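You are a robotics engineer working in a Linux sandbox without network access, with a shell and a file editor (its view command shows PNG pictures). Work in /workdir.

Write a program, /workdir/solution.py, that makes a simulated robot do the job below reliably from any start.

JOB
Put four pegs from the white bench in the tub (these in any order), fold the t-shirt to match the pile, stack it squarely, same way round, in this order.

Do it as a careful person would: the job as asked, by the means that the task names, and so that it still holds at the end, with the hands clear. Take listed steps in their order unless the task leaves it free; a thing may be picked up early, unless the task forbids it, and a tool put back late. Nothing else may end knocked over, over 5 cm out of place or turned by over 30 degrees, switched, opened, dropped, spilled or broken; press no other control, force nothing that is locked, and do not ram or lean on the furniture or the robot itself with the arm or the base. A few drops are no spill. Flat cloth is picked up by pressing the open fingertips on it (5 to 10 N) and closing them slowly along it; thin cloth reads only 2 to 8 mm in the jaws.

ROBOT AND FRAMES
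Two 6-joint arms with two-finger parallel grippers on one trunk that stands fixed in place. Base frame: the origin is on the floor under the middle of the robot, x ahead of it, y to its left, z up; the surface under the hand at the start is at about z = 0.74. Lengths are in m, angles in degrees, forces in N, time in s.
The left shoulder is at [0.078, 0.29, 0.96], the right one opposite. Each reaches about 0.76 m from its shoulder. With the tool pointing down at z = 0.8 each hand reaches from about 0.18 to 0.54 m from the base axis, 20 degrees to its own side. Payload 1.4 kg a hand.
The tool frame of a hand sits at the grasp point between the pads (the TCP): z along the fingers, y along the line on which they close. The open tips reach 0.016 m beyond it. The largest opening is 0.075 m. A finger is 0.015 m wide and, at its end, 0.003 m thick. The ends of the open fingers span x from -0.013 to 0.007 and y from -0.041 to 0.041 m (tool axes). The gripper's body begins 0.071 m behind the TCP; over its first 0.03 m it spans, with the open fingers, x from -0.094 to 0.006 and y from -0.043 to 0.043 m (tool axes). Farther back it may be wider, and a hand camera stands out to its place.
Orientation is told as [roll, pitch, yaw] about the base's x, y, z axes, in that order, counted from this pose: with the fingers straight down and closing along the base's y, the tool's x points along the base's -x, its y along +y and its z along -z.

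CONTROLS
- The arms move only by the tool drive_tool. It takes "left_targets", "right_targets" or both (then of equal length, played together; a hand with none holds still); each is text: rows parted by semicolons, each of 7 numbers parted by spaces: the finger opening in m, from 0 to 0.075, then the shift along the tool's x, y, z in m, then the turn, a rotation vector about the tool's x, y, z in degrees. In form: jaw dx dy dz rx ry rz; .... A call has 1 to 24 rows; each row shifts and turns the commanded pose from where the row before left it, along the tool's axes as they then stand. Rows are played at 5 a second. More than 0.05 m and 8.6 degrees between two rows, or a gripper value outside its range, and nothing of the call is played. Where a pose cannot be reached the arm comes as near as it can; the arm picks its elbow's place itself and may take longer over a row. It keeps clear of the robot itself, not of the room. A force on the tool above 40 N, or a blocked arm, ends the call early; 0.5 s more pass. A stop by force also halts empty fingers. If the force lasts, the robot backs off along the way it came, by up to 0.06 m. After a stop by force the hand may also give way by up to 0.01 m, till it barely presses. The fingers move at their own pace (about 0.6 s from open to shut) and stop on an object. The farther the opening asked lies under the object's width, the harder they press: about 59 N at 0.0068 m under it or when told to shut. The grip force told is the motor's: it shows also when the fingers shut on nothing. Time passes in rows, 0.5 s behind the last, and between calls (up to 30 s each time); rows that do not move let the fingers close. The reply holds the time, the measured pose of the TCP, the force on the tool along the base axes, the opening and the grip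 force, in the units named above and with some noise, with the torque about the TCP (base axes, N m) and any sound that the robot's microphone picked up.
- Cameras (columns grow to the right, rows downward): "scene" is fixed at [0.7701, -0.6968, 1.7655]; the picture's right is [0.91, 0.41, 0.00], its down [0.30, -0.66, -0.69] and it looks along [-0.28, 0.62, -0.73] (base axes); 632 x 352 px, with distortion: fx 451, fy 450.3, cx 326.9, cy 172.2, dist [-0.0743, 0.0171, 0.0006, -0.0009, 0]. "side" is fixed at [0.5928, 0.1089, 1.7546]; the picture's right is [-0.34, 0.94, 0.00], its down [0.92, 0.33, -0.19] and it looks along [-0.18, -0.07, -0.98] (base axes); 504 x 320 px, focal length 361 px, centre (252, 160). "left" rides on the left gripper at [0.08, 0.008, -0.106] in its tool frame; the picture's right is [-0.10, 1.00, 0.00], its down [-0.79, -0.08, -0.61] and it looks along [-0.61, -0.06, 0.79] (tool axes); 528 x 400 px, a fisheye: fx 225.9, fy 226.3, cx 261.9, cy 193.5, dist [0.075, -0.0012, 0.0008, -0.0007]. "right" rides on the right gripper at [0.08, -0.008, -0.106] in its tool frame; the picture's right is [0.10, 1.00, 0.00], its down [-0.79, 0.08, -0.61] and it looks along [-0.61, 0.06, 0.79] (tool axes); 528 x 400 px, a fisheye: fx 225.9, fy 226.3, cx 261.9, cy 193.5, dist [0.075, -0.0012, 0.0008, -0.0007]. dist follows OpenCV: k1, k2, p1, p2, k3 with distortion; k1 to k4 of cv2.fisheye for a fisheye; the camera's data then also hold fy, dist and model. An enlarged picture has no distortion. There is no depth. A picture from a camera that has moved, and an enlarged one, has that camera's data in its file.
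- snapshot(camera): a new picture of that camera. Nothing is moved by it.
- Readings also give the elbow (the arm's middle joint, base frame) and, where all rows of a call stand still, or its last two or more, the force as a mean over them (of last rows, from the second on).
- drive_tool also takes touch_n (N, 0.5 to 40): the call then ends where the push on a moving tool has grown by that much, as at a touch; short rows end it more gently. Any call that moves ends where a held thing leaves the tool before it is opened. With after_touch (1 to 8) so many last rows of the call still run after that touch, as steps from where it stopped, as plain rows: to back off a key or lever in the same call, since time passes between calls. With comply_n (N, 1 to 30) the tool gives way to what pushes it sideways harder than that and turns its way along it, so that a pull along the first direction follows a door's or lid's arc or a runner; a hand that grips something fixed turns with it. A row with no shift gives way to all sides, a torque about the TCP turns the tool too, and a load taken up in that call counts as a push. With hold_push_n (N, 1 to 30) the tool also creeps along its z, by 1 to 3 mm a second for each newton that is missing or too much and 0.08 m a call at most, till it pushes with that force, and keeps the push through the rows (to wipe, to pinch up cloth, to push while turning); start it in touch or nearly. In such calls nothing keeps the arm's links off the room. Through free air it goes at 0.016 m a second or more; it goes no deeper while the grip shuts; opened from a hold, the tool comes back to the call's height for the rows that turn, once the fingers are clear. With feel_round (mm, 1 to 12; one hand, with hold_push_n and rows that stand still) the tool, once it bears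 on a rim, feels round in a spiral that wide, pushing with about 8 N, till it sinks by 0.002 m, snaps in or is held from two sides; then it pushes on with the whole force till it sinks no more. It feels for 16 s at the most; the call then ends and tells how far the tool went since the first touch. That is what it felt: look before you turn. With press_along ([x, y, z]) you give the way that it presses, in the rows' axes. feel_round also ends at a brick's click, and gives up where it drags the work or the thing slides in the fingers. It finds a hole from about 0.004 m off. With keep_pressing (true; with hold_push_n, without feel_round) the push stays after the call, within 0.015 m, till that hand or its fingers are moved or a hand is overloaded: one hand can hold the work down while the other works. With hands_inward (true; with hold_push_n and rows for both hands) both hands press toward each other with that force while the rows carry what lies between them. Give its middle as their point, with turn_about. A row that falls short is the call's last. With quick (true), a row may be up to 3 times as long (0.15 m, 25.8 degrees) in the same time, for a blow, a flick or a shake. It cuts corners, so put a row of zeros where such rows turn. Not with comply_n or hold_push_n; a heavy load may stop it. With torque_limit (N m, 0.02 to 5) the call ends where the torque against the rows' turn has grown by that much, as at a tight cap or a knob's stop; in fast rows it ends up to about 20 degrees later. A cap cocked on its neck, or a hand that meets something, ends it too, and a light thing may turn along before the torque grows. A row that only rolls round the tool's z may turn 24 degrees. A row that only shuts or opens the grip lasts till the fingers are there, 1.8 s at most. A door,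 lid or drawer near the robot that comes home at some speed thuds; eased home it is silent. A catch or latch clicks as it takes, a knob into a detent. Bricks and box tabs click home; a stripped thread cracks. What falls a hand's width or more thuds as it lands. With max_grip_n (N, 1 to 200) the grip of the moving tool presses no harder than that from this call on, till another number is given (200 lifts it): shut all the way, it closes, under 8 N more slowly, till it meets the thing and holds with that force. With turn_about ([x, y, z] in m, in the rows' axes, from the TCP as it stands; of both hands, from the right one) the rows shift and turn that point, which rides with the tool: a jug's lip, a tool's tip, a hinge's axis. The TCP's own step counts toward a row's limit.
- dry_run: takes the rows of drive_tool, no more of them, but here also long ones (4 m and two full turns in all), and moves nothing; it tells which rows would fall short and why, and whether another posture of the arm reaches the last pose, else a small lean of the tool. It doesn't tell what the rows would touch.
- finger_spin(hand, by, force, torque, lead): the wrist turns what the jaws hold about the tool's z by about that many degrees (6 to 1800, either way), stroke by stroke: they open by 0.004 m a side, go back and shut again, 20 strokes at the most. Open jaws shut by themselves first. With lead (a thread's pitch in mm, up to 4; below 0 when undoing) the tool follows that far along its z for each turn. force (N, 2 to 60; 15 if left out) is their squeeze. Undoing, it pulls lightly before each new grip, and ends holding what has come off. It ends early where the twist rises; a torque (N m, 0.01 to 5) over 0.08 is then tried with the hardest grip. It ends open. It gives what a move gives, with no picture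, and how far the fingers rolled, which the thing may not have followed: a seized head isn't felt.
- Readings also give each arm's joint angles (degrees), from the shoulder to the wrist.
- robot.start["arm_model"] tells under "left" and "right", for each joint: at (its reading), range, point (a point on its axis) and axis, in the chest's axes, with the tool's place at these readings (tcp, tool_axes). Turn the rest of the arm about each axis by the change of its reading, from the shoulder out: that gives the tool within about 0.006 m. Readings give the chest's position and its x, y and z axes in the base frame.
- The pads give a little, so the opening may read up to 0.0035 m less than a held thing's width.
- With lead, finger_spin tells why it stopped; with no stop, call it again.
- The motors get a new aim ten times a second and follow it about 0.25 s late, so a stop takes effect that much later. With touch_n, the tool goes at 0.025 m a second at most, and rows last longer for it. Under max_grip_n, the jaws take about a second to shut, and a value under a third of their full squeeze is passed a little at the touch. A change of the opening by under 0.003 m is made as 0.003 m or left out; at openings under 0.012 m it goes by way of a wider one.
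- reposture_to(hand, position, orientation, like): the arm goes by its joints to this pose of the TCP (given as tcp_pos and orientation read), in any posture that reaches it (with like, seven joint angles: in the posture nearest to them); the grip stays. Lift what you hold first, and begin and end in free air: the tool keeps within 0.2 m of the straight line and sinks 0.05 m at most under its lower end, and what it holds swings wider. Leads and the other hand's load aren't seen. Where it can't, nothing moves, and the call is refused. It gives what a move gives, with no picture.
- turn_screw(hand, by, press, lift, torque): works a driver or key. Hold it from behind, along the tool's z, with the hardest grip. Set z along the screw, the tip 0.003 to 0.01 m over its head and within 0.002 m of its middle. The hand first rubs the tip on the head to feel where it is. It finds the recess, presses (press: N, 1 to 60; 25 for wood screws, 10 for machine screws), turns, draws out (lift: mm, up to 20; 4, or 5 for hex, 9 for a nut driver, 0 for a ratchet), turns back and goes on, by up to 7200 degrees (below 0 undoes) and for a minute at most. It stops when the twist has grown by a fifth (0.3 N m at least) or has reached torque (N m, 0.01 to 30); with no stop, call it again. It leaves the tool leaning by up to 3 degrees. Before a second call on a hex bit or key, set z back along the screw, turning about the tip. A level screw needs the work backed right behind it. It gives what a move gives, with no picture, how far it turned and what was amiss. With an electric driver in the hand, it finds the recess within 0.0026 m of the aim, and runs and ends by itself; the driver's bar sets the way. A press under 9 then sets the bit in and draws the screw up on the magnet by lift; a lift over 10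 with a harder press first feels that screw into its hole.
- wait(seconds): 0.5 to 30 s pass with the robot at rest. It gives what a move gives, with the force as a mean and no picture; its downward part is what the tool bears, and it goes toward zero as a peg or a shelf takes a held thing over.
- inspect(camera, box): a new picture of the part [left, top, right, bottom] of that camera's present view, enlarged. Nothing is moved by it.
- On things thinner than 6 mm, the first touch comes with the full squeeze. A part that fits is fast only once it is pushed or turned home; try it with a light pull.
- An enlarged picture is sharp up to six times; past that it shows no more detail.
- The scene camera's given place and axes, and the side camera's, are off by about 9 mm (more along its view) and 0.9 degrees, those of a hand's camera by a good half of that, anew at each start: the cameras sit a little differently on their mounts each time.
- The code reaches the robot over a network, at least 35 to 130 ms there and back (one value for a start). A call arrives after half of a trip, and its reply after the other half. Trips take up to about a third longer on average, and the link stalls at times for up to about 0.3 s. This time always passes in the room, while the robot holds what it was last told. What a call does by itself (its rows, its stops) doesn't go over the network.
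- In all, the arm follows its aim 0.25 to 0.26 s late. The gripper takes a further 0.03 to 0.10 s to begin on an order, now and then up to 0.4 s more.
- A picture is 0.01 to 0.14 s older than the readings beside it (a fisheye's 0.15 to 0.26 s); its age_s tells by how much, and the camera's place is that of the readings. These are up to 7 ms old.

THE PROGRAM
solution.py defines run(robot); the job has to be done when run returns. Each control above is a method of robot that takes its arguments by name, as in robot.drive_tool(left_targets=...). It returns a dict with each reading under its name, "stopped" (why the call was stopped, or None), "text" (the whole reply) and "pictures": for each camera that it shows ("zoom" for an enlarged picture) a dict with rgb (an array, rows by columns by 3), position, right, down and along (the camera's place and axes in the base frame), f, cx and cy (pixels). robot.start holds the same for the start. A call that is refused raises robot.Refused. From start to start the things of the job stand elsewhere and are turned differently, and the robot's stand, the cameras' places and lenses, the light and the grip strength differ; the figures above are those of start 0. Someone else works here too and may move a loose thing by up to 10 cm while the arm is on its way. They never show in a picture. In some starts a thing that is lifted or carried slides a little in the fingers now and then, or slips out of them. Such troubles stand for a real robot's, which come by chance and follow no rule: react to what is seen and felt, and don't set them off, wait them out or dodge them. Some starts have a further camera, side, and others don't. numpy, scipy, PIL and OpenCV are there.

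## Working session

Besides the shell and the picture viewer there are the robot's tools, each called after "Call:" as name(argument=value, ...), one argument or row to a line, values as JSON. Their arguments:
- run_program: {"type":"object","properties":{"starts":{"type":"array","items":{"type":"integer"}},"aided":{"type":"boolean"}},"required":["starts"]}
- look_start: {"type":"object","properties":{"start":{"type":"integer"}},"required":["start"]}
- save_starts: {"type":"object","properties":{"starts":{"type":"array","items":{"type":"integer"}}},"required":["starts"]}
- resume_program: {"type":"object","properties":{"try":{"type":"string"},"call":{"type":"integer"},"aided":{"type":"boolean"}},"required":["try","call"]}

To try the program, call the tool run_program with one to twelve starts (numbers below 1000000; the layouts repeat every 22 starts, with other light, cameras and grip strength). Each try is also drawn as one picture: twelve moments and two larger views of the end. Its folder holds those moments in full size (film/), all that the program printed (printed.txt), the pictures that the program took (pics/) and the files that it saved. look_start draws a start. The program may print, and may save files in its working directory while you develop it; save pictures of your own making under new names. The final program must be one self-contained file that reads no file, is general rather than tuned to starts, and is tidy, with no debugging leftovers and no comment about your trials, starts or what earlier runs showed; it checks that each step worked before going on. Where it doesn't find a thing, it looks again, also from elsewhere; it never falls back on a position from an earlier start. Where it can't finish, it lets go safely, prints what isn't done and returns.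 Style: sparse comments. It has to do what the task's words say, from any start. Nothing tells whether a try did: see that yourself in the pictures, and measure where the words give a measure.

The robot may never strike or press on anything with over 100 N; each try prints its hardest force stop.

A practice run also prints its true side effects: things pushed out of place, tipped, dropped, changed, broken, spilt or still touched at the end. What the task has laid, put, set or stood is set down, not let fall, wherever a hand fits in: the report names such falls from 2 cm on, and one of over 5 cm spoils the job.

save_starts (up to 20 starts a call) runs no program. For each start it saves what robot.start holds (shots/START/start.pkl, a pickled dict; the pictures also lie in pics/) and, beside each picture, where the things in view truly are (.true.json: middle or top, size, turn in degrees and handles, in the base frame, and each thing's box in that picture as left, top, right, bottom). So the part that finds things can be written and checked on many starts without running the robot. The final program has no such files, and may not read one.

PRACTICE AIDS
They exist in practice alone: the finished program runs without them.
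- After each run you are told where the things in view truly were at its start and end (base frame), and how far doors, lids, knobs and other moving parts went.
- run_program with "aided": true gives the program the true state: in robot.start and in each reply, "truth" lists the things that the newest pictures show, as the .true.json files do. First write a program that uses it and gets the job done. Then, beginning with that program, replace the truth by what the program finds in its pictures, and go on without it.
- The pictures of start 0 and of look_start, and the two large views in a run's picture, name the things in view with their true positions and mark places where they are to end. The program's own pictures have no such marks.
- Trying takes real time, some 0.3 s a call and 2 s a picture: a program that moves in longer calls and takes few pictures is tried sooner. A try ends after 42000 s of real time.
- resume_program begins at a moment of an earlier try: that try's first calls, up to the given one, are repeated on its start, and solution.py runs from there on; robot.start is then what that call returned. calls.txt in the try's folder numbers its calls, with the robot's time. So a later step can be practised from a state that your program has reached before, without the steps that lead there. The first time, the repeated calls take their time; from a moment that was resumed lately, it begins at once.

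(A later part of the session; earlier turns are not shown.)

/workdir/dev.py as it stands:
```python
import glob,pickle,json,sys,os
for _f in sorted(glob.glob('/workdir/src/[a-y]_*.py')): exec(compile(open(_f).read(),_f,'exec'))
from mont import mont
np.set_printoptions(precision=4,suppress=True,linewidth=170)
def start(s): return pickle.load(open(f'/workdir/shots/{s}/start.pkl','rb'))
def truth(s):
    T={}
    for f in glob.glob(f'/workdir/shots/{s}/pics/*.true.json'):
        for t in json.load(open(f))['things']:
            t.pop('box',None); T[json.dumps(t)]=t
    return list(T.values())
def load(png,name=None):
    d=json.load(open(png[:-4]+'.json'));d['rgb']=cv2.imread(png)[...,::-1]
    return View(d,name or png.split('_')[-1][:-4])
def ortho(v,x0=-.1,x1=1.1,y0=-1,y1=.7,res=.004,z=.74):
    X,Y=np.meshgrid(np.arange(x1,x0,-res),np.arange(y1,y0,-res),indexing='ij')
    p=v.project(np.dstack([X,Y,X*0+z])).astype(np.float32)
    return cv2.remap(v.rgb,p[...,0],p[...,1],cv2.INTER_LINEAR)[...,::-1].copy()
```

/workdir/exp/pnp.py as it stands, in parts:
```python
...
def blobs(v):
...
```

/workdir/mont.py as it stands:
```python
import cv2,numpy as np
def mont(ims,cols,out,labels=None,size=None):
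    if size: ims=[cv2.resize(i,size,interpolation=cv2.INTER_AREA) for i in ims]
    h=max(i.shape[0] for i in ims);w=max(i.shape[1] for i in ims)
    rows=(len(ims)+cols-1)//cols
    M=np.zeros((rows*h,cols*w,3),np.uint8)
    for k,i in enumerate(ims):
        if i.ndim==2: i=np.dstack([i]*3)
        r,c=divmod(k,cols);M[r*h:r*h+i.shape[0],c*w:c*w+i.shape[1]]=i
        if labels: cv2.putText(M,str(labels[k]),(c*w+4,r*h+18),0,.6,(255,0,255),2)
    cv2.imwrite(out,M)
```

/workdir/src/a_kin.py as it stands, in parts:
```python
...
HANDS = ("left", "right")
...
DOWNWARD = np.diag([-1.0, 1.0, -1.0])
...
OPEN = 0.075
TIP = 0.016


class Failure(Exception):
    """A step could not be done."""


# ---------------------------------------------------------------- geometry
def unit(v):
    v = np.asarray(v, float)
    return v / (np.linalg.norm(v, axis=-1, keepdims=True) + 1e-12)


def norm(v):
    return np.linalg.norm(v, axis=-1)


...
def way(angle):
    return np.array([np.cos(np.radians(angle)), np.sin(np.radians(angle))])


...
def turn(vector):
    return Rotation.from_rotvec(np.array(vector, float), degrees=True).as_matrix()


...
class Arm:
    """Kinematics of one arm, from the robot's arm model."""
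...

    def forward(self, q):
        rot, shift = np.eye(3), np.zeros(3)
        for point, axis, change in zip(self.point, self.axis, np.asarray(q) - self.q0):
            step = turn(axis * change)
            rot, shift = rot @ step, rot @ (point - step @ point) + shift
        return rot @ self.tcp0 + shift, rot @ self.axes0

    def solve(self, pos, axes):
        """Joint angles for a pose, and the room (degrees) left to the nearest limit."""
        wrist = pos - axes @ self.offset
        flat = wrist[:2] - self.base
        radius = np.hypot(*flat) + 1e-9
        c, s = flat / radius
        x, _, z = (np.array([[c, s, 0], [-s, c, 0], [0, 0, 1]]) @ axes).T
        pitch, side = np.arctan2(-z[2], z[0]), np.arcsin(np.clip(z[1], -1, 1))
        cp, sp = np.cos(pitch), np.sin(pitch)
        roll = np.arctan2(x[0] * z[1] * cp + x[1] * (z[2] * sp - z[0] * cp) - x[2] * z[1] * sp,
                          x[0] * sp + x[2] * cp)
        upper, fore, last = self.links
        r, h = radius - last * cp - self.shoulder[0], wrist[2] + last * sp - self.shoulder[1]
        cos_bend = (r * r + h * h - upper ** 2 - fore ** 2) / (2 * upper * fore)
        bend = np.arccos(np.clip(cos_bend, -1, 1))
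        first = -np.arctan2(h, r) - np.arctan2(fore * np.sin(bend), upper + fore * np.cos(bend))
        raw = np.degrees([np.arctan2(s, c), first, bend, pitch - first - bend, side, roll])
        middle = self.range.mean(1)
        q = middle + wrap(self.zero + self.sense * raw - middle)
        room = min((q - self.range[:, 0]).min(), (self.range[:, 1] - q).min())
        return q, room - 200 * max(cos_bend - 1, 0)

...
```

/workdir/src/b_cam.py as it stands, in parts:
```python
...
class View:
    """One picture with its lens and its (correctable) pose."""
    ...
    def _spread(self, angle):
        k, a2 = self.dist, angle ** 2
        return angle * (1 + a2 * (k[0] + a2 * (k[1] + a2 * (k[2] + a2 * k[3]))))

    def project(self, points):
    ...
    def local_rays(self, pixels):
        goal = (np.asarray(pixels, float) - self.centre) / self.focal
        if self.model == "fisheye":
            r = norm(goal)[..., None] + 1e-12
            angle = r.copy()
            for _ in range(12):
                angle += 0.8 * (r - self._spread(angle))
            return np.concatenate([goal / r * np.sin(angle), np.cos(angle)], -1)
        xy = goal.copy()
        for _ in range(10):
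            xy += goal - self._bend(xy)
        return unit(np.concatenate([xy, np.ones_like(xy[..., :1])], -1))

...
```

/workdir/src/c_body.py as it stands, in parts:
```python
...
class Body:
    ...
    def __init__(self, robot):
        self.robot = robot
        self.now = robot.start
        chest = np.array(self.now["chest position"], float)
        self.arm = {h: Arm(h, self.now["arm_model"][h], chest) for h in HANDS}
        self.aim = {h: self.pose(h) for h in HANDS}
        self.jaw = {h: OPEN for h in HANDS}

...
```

```bash
cd /workdir; for d in $(ls -d runs/* | tail -12); do echo $d $(ls $d | tr '\n' ' ') $(date -r $d/log.txt +%T); grep -v STOP $d/log.txt | cut -c1-170; done
```

```text
runs/007_start0 calls.txt film film.png log.txt pics printed.txt rec.pkl solution.py 06:46:41
[45 34s 105] done
runs/007_start1 calls.txt film film.png log.txt pics printed.txt rec.pkl solution.py 06:45:59
[45 33s 101] done
runs/007_start10 calls.txt film film.png log.txt pics printed.txt rec.pkl solution.py 06:46:35
[45 31s 97] done
runs/007_start16 calls.txt film film.png log.txt pics printed.txt rec.pkl solution.py 06:46:07
[45 36s 110] done
runs/007_start19 calls.txt film film.png log.txt pics printed.txt rec.pkl solution.py 06:46:01
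[45 34s 104] done
runs/007_start2 calls.txt film film.png log.txt pics printed.txt rec.pkl solution.py 06:45:54
[18 12s 40]   > left hand out of reach, approached as far as the arm can: row 2 (row 2: joint 4 at its end (1 is at the shoulder); short by 0.015 m and 7.0 degrees)
[45 31s 97] done
runs/007_start3 calls.txt film film.png log.txt pics printed.txt rec.pkl solution.py 06:46:39
[45 35s 107] done
runs/007_start4 calls.txt film film.png log.txt pics printed.txt rec.pkl solution.py 06:46:00
[45 32s 102] done
runs/007_start5 calls.txt film film.png log.txt pics printed.txt rec.pkl solution.py 06:45:54
[45 32s 103] done
runs/007_start6 calls.txt film film.png log.txt pics printed.txt rec.pkl solution.py 06:46:35
[45 31s 96] done
runs/007_start8 calls.txt film film.png log.txt pics printed.txt rec.pkl solution.py 06:46:43
[45 36s 105] done
runs/007_start9 calls.txt film film.png log.txt pics printed.txt rec.pkl solution.py 06:46:38
[18 13s 39]   > left hand out of reach, approached as far as the arm can: row 2 (row 2: joint 4 at its end (1 is at the shoulder); short by 0.013 m and 7.0 degrees)
[45 33s 101] done
```

```bash
cd /workdir
cat > exp/cal.py <<'E'
exec(open('/workdir/exp/pnp.py').read().split("if __name__")[0])
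D=[]
for f in sorted(glob.glob('runs/007_*/rec.pkl')):
    P,am,rec=pickle.load(open(f,'rb'))
    for h in HANDS:
        arm=Arm(h,am[h],np.array([0,0,.96]));obs=[]
        for hh,now,pic in rec:
            if hh!=h: continue
            v=View(pic,h);B=blobs(v);M=[]
            for p in P:
                if B:
                    k=min(B,key=lambda b:norm(b[0]-p[:2]))
                    if norm(k[0]-p[:2])<.055:M.append((p,k[1]))
            if not M: continue
            q=np.array(now[h+'_joint angles'])[[0,1,3,4,5,6]]
            tp=np.array(now[h+'_tcp_pos']);R=Rotation.from_euler('xyz',now[h+'_orientation'],degrees=True).as_matrix()@DOWNWARD
            # joint axes and points
            rot,sh=np.eye(3),np.zeros(3);AX=[];PT=[]
            for point,axis,ch in zip(arm.point,arm.axis,q-arm.q0):
                AX.append(rot@axis);PT.append(rot@point+sh);st=turn(axis*ch);rot,sh=rot@st,rot@(point-st@point)+sh
            obs.append(dict(X=np.array([m[0] for m in M]),r=v.local_rays(np.array([m[1] for m in M]))@v.axes.T,pos=v.pos,tp=tp,R=R,AX=np.array(AX),PT=np.array(PT),q=q))
        D.append((f[9:-8],h,obs))
pickle.dump(D,open('v/cal.pkl','wb'))
E
python3 exp/cal.py; cat > exp/cal2.py <<'E'
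exec(open('/workdir/dev.py').read())
D=pickle.load(open('v/cal.pkl','rb'))
def err(o,x):
    com=o['PT'][5]; g=np.array([0,0,-1.])
    tau=np.array([np.cross(com-p,g)@a for p,a in zip(o['PT'],o['AX'])])
    dq=x[:6]+np.r_[0,x[12:15],0,0]*tau
    w=dq@o['AX']; t=np.radians(dq)@np.cross(o['AX'],o['tp']-o['PT'])
    return w,t
def res(x,obs,sig):
    out=[]
    for o in obs:
        w,t=err(o,x);Q=turn(w)
        pos=o['tp']+t+Q@(o['pos']-o['tp']+o['R']@x[9:12]);r=o['r']@(Q@turn(o['R']@x[6:9])).T
        out.append((unit(o['X']-pos)-r).ravel()/.004)
    return np.r_[np.concatenate(out),x/sig]
for name,sig in [('joints+mount',np.r_[[3]*6,[.4]*3,[.003]*3,[1e-4]*3]),('mount only',np.r_[[1e-4]*6,[4]*3,[.01]*3,[1e-4]*3]),('all',np.r_[[1]*6,[4]*3,[.01]*3,[2]*3])]:
  print(name);X=[];RM=[]
  for s,h,obs in D:
    o=optimize.least_squares(res,np.zeros(15),args=(obs,sig),loss='soft_l1',x_scale=sig)
    r=norm(o.fun[:-15].reshape(-1,3))*.004;RM.append(np.degrees(np.median(r)))
    X.append(o.x*np.r_[[1]*9,[1000]*3,1,1,1])
    if name=='joints+mount' and h=='left': print(s,h,len(r),RM[-1].round(2),X[-1][:12].round(1),(np.mean([err(k,o.x)[1] for k in obs],0)*1000).round(0))
  X=np.array(X);print('rms',np.median(RM),'\nmeanL',X[::2].mean(0).round(1),'\nmeanR',X[1::2].mean(0).round(1),'\nstd',X.std(0).round(1))
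E
python3 exp/cal2.py
```

```text
joints+mount
start0 left 31 0.37 [-0.4  3.4 -3.8  4.7 -0.7  1.4 -0.4 -0.9 -0.1  9.6  2.7  0.3] [-5.  2. -8.]
start1 left 41 0.17 [-0.5 -0.7 -0.8  0.9 -1.2  1.9  0.2 -0.7 -0.  11.3  0.4  0.2] [-2. -1.  8.]
start10 left 34 0.47 [-0.2  3.  -3.6  4.6  0.3  1.4  0.3 -0.8 -0.1  7.8 11.1 -0.9] [-4.  2. -4.]
start16 left 40 0.18 [-0.5  0.2  0.2 -0.1 -0.5  1.5  0.5  0.1 -0.   0.8  0.4  0.1] [ 1.  1. -1.]
start19 left 37 0.23 [ 0.1 -1.7 -0.1 -1.  -0.2 -2.2 -0.2 -0.9  0.1 12.6 -2.9 -0.8] [ 1. -0.  8.]
start2 left 44 0.22 [ 0.8  1.9 -1.8  1.4  2.5  2.5 -0.2 -0.1  0.   3.  -1.7 -4.3] [ 3.  0. -3.]
start3 left 39 0.28 [-0.4  1.  -1.5  2.3  0.5 -0.8  0.4  0.4  0.1 -3.7 -3.3 -1. ] [-3.  6. -1.]
start4 left 37 0.36 [-0.5 -0.4 -0.2  1.6 -0.1 -1.2 -0.1 -0.   0.1 -1.3 -3.  -0.7] [-6.  5.  2.]
start5 left 29 0.29 [-0.5  2.3 -5.6  5.5  0.  -1.8 -0.2 -0.1 -0.  11.9  1.3 -1.6] [-4.  6.  8.]
start6 left 40 0.21 [ 0.4  0.9 -2.7  4.   1.4  4.4  0.1 -0.3 -0.1 -3.3 -0.2  0.4] [-6.  0.  6.]
start8 left 36 0.26 [ 0.8 -1.4  0.5 -1.3  1.1  4.2  0.4 -0.8 -0.1  5.1  4.3 -6.1] [ 1. -4.  5.]/workdir/src/b_cam.py:28: RuntimeWarning: overflow encountered in multiply
  return angle * (1 + a2 * (k[0] + a2 * (k[1] + a2 * (k[2] + a2 * k[3]))))
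/workdir/src/b_cam.py:49: RuntimeWarning: invalid value encountered in sin
  return np.concatenate([goal / r * np.sin(angle), np.cos(angle)], -1)
/workdir/src/b_cam.py:49: RuntimeWarning: invalid value encountered in cos
  return np.concatenate([goal / r * np.sin(angle), np.cos(angle)], -1)
Traceback (most recent call last):
  File "/workdir/exp/cal2.py", line 19, in <module>
    o=optimize.least_squares(res,np.zeros(15),args=(obs,sig),loss='soft_l1',x_scale=sig)
ValueError: Residuals are not finite in the initial point.
```

```bash
cd /workdir; python3 - <<'E'
s=open('src/b_cam.py').read()
s=s.replace("""            angle = r.copy()
            for _ in range(12):
                angle += 0.8 * (r - self._spread(angle))
""","""            table = np.linspace(0, 1.5, 300)
            angle = np.interp(r, self._spread(table), table)
""")
open('src/b_cam.py','w').write(s)
E
python3 exp/cal.py; sed -i "s/if name=='joints+mount' and h=='left'/if name=='all' and h=='left'/; s/X\[-1\]\[:12\]/X[-1]/" exp/cal2.py; python3 exp/cal2.py
```

```text
joints+mount
rms 0.21590973046023426 
meanL [ 0.   0.7 -1.5  1.6  0.5  1.3  0.1 -0.4 -0.   5.2  0.6 -1.   0.  -0.  -0. ] 
meanR [ 0.1  1.5 -2.1  1.5  0.6 -0.8  0.1 -0.5  0.   2.6 -0.5 -0.4  0.  -0.  -0. ] 
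std [0.8 1.3 1.6 2.1 1.2 2.1 0.3 0.4 0.1 5.8 3.6 2.6 0.  0.  0. ]
mount only
rms 0.6025660596972753 
meanL [-0.   0.   0.   0.   0.   0.  -0.  -0.5 -0.7  9.9  1.9 -6.2  0.   0.   0. ] 
meanR [-0.   0.   0.   0.   0.   0.   1.  -0.1 -0.6  7.7  4.5 -3.   0.   0.   0. ] 
std [ 0.   0.   0.   0.   0.   0.   1.6  2.   1.8 13.4 10.7 13.6  0.   0.   0. ]
all
start0 left 31 0.4 [-0.3  0.6  0.2  2.3 -0.7  0.   0.  -0.9 -1.5 10.6  2.9 -2.   2.7 -1.   0.5] [ -6.   2. -12.]
start1 left 41 0.17 [-0.4 -0.9 -0.4  0.4 -1.   0.2  0.4 -0.9 -1.8 13.2 -3.2 -0.5  0.8 -0.1  3. ] [-2. -1.  6.]
start10 left 34 0.45 [ 0.3  0.1  0.6  1.6  0.9 -0.1  1.2 -1.2 -1.8 12.3 13.6 -6.   2.5  0.7 -1. ] [ -6.   2. -11.]
start16 left 40 0.18 [-0.4 -0.1  0.  -0.  -0.4  0.1  0.7  0.2 -1.5  0.3 -1.4  0.4  0.4  0.5  0.1] [ 0.  1. -1.]
start19 left 37 0.21 [-0.2 -1.9 -0.7 -0.5 -0.5 -0.2 -0.5 -0.9  2.5 13.8  0.2  0.1  1.9 -0.8  0.1] [ 2. -1. 10.]
start2 left 44 0.21 [ 0.6  1.7 -0.2 -0.3  2.2  0.2 -0.4 -0.5 -2.   6.7 -6.8 -9.  -0.1  0.5  5.2] [ 5.  2. -9.]
start3 left 39 0.28 [ -0.3   1.8   0.    0.4   0.7  -0.    0.7   0.4   0.8  -3.3   0.5 -10.9  -1.    0.6   1.3] [  2.   4. -10.]
start4 left 37 0.36 [-0.5 -0.2  0.4  0.7 -0.1 -0.1 -0.3  0.   1.2 -1.7 -2.3 -6.2 -0.   1.  -1.5] [-3.  4. -3.]
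start5 left 29 0.25 [ -0.5   0.5   0.2   0.6  -0.   -0.2  -0.5  -0.2   1.7  13.    3.3 -19.6   1.9   0.3   0.3] [ 1.  3. -8.]
start6 left 40 0.21 [ 0.6  0.9 -0.1  1.9  1.2  0.2 -0.  -0.6 -4.3 -2.1 -7.2 -4.8 -2.2  0.2  2.9] [-7.  2. -2.]
start8 left 36 0.21 [ 0.6 -2.3  0.  -0.7  1.   0.3  0.4 -0.5 -3.9  4.3 -3.7 -6.4  3.6 -0.5 -1.1] [ 1. -1.  7.]
start9 left 41 0.17 [  1.   -1.2  -0.3  -1.    2.5   0.4  -0.4  -1.   -3.8   8.6 -11.6  12.    1.1  -0.3  -0.1] [4. 0. 6.]
rms 0.2000061541464624 
meanL [ 0.  -0.1 -0.   0.4  0.5  0.1  0.1 -0.5 -1.2  6.3 -1.3 -4.4  1.   0.1  0.8] 
meanR [ 0.1  0.1 -0.1  0.4  0.6 -0.1  0.  -0.4 -0.7  2.5 -3.2 -1.6  1.5 -0.6 -0.2] 
std [0.6 1.  0.4 1.  1.  0.2 0.6 0.7 1.8 8.3 5.9 7.  1.2 0.6 1.5]
```

```bash
cd /workdir
python3 - <<'E'
s=open('src/a_kin.py').read()
s=s.replace('''    def forward(self, q):
        rot, shift = np.eye(3), np.zeros(3)
        for point, axis, change in zip(self.point, self.axis, np.asarray(q) - self.q0):
            step = turn(axis * change)
            rot, shift = rot @ step, rot @ (point - step @ point) + shift
        return rot @ self.tcp0 + shift, rot @ self.axes0
''','''    def chain(self, q):
        """The tool's pose, and a point and the axis of each joint."""
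        rot, shift, points, axes = np.eye(3), np.zeros(3), [], []
        steps = turn(self.axis * (np.asarray(q) - self.q0)[:, None])
        for point, axis, step in zip(self.point, self.axis, steps):
            points.append(rot @ point + shift)
            axes.append(rot @ axis)
            rot, shift = rot @ step, rot @ (point - step @ point) + shift
        return rot @ self.tcp0 + shift, rot @ self.axes0, np.array(points), np.array(axes)

    def forward(self, q):
        return self.chain(q)[:2]

    def balls(self, q):
        """Balls (x, y, z, radius) that cover the arm; the last ones are the fingers."""
        pos, axes, p, _ = self.chain(q)
        links = [np.r_[a + (b - a) * t, 0.045] for a, b in ((p[1], p[2]), (p[2], p[3]))
                 for t in (0.2, 0.4, 0.6, 0.8, 1.0)]
        return np.vstack(links + [np.r_[p[4], 0.04], np.c_[pos + HAND_BALLS[:, :3] @ axes.T, HAND_BALLS[:, 3]]])
''')
s=s.replace('''TIP = 0.016
''','''TIP = 0.016
HAND_BALLS = np.array([
    [-0.044, 0, -0.166, 0.04], [-0.044, 0, -0.12, 0.04], [0.03, 0, -0.115, 0.012], [0.087, 0, -0.115, 0.02],
    [-0.074, -0.025, -0.085, 0.026], [-0.074, 0.025, -0.085, 0.026],
    [-0.014, -0.025, -0.085, 0.026], [-0.014, 0.025, -0.085, 0.026],
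    [-0.025, -0.02, -0.045, 0.024], [-0.025, 0.02, -0.045, 0.024]])
''')
open('src/a_kin.py','w').write(s)
exec(open('dev.py').read())
ims=[]
for s,c in ((13,'scene'),(20,'side'),(7,'scene'),(5,'scene')):
    d=start(s);v=View(d['pictures'][c],c);im=cv2.resize(v.rgb[...,::-1],None,fx=1.4,fy=1.4);im=(255*(im/255.)**.6).astype(np.uint8)
    for h in HANDS:
        a=Arm(h,d['arm_model'][h],np.array(d['chest position']))
        for b in a.balls(a.q0):
            p=v.project(b[:3]);r=b[3]*v.focal[0]/((b[:3]-v.pos)@v.axes[:,2])
            cv2.circle(im,tuple((p*1.4).astype(int).tolist()),int(r*1.4),(0,255,0),1)
    ims.append(im)
mont(ims,2,'v/a.png')
E
```

```text
(no output)
```

View /workdir/v/a.png

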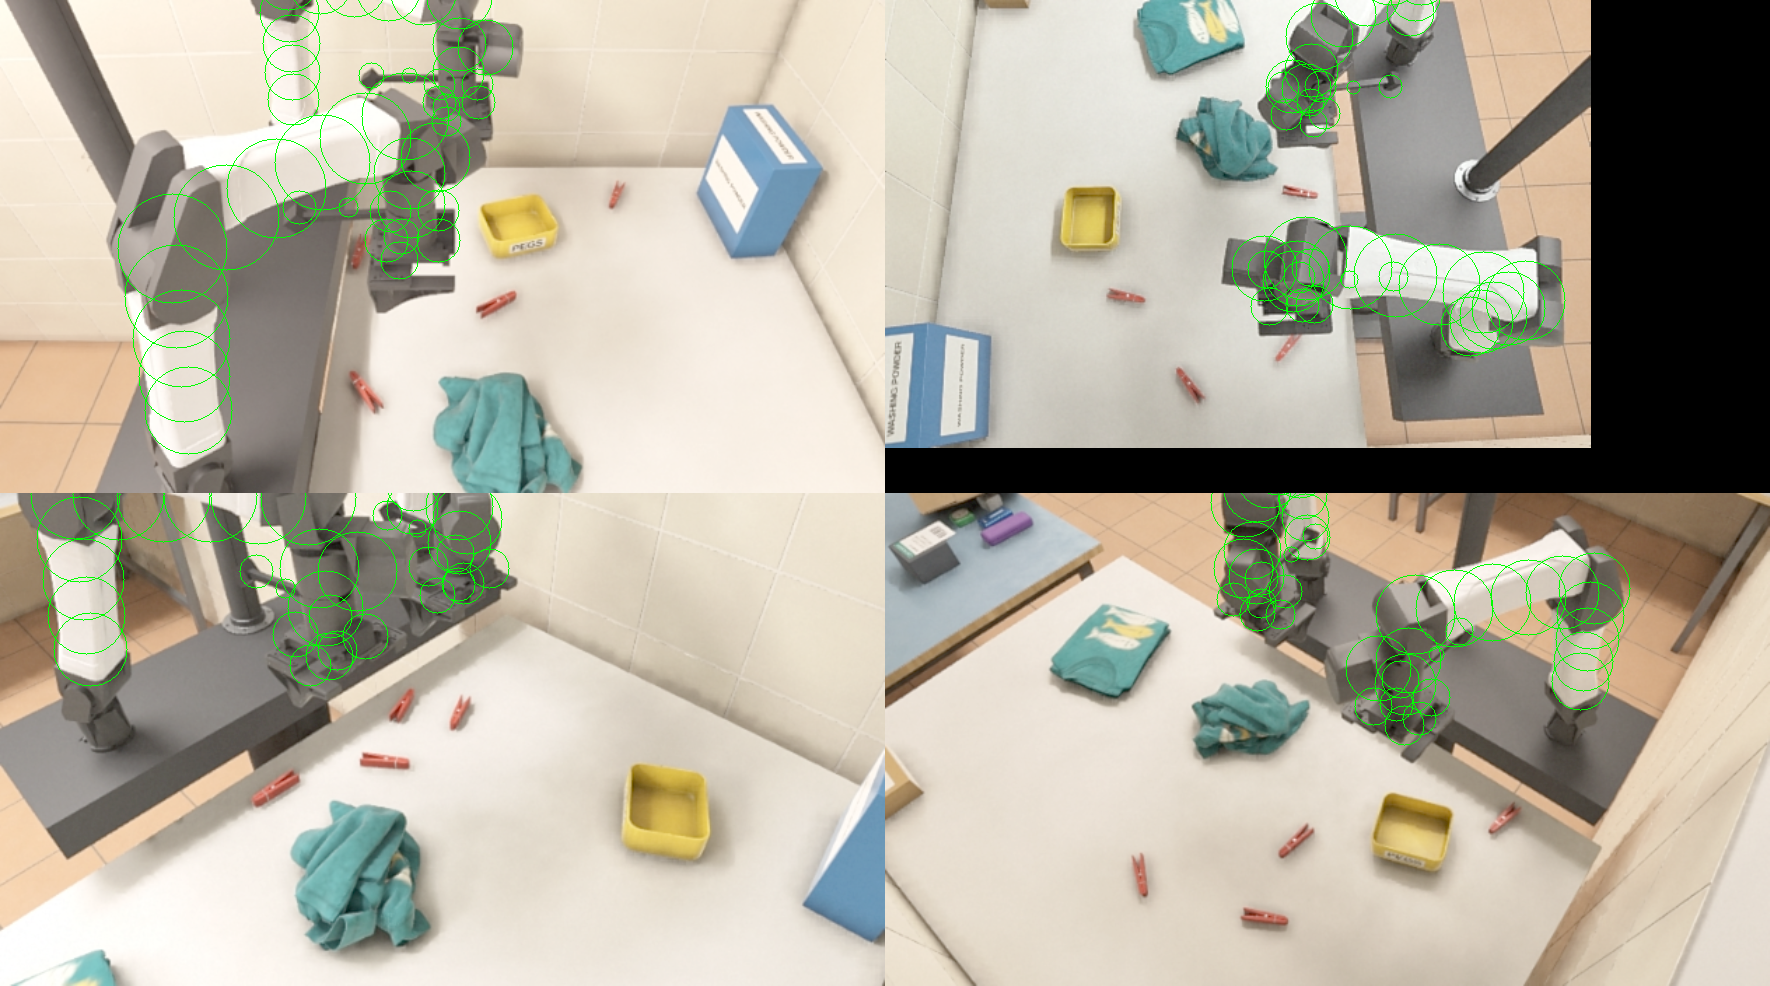

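```bash
cd /workdir; python3 - <<'E'
import re
s=open('src/a_kin.py').read()
a=s.index('    def balls');b=s.index('    def solve')
s=s[:a]+'''    def balls(self, q, jaw=OPEN):
        """Balls (x, y, z, radius) that cover the arm; the last four are the fingers' ends."""
        pos, axes, p, a = self.chain(q)
        share = np.linspace(0.2, 1, 5)[:, None]
        links = np.vstack([p[1] + (p[2] - p[1]) * share, p[2] + (p[3] - p[2]) * share, p[4]])
        finger = FINGER_BALLS + [0, jaw / 2, 0, 0]
        hand = np.vstack([HAND_BALLS, np.stack([finger, finger * [1, -1, 1, 1]], 1).reshape(-1, 4)])
        return np.vstack([np.c_[links, np.full(11, 0.048)], np.c_[pos + hand[:, :3] @ axes.T, hand[:, 3]]])

'''.replace('p, a =','p, _ =')+s[b:]
a=s.index('HAND_BALLS = ');b=s.index('\n\nclass Failure')
s=s[:a]+'''HAND_BALLS = np.array([[-0.044, 0, -0.166, 0.04], [-0.044, 0, -0.105, 0.05],
                       [0.035, 0, -0.118, 0.012], [0.087, 0, -0.116, 0.018]])
FINGER_BALLS = np.array([[-0.072, 0.018, -0.068, 0.025], [-0.018, 0.018, -0.062, 0.025],
                         [-0.012, 0.01, -0.028, 0.016], [-0.003, 0.002, 0.003, 0.011]])
'''+s[b:]
open('src/a_kin.py','w').write(s)
exec(open('dev.py').read())
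d=start(0);h='left';a=Arm(h,d['arm_model'][h],np.array(d['chest position']));v=View(d['pictures'][h],h)
cp=a.axes0.T@(v.pos-a.tcp0);ca=a.axes0.T@v.axes
G=np.array([[x,y,.74] for x in np.arange(.2,.76,.05) for y in np.arange(-.3,.31,.05)])
def sc(q,xmax,ver=0):
    p,R=a.forward(q);v.pos=p+R@cp;v.axes=R@ca;B=a.balls(q,.05)
    r=G-v.pos;L=norm(r);u=unit(r);c=B[-8:,:3]-v.pos;t=u@c.T
    m=(np.arccos(np.clip(t/norm(c),-1,1))-np.arcsin(B[-8:,3]/norm(c))).min(1)
    px=v.project(G);m=np.minimum(m,np.minimum(px,v.size-px).min(1)/226)
    vis=np.clip(m/.06,0,1)
    pen=max(0,(B[:,0]+B[:,3]).max()-xmax)+max(0,(B[:,1]+B[:,3]).max()-.42)+max(0,.07-(B[:,1]-B[:,3]).min())
    if ver: print(q.round(0),'cam',v.pos,'tcp',p,'vis',vis.mean())
    return -(vis*(1+.5*(-u[:,2])**2)).mean()+10*pen
for xmax in(.26,.32,.4):
    bd=a.range+[5,-5];bd[0]=(-40,80);bd[1]=(-45,60);bd[2]=(25,150)
    o=optimize.differential_evolution(sc,bd,args=(xmax,),maxiter=60,seed=0,polish=False);sc(o.x,xmax,1)
E
```

```text
[ 43. -26.  56.  81.  88. 100.] cam [0.0471 0.1408 1.407 ] tcp [0.1719 0.1283 1.3623] vis 0.9852697833183106
[ 51. -19.  50.  82.  96. 103.] cam [0.0681 0.108  1.4121] tcp [0.1915 0.0989 1.3629] vis 0.9810393604492873
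[  31.  -18.   53.   82.   84. -105.] cam [0.2706 0.3032 1.4156] tcp [0.2903 0.1912 1.3466] vis 0.960624486374739
```

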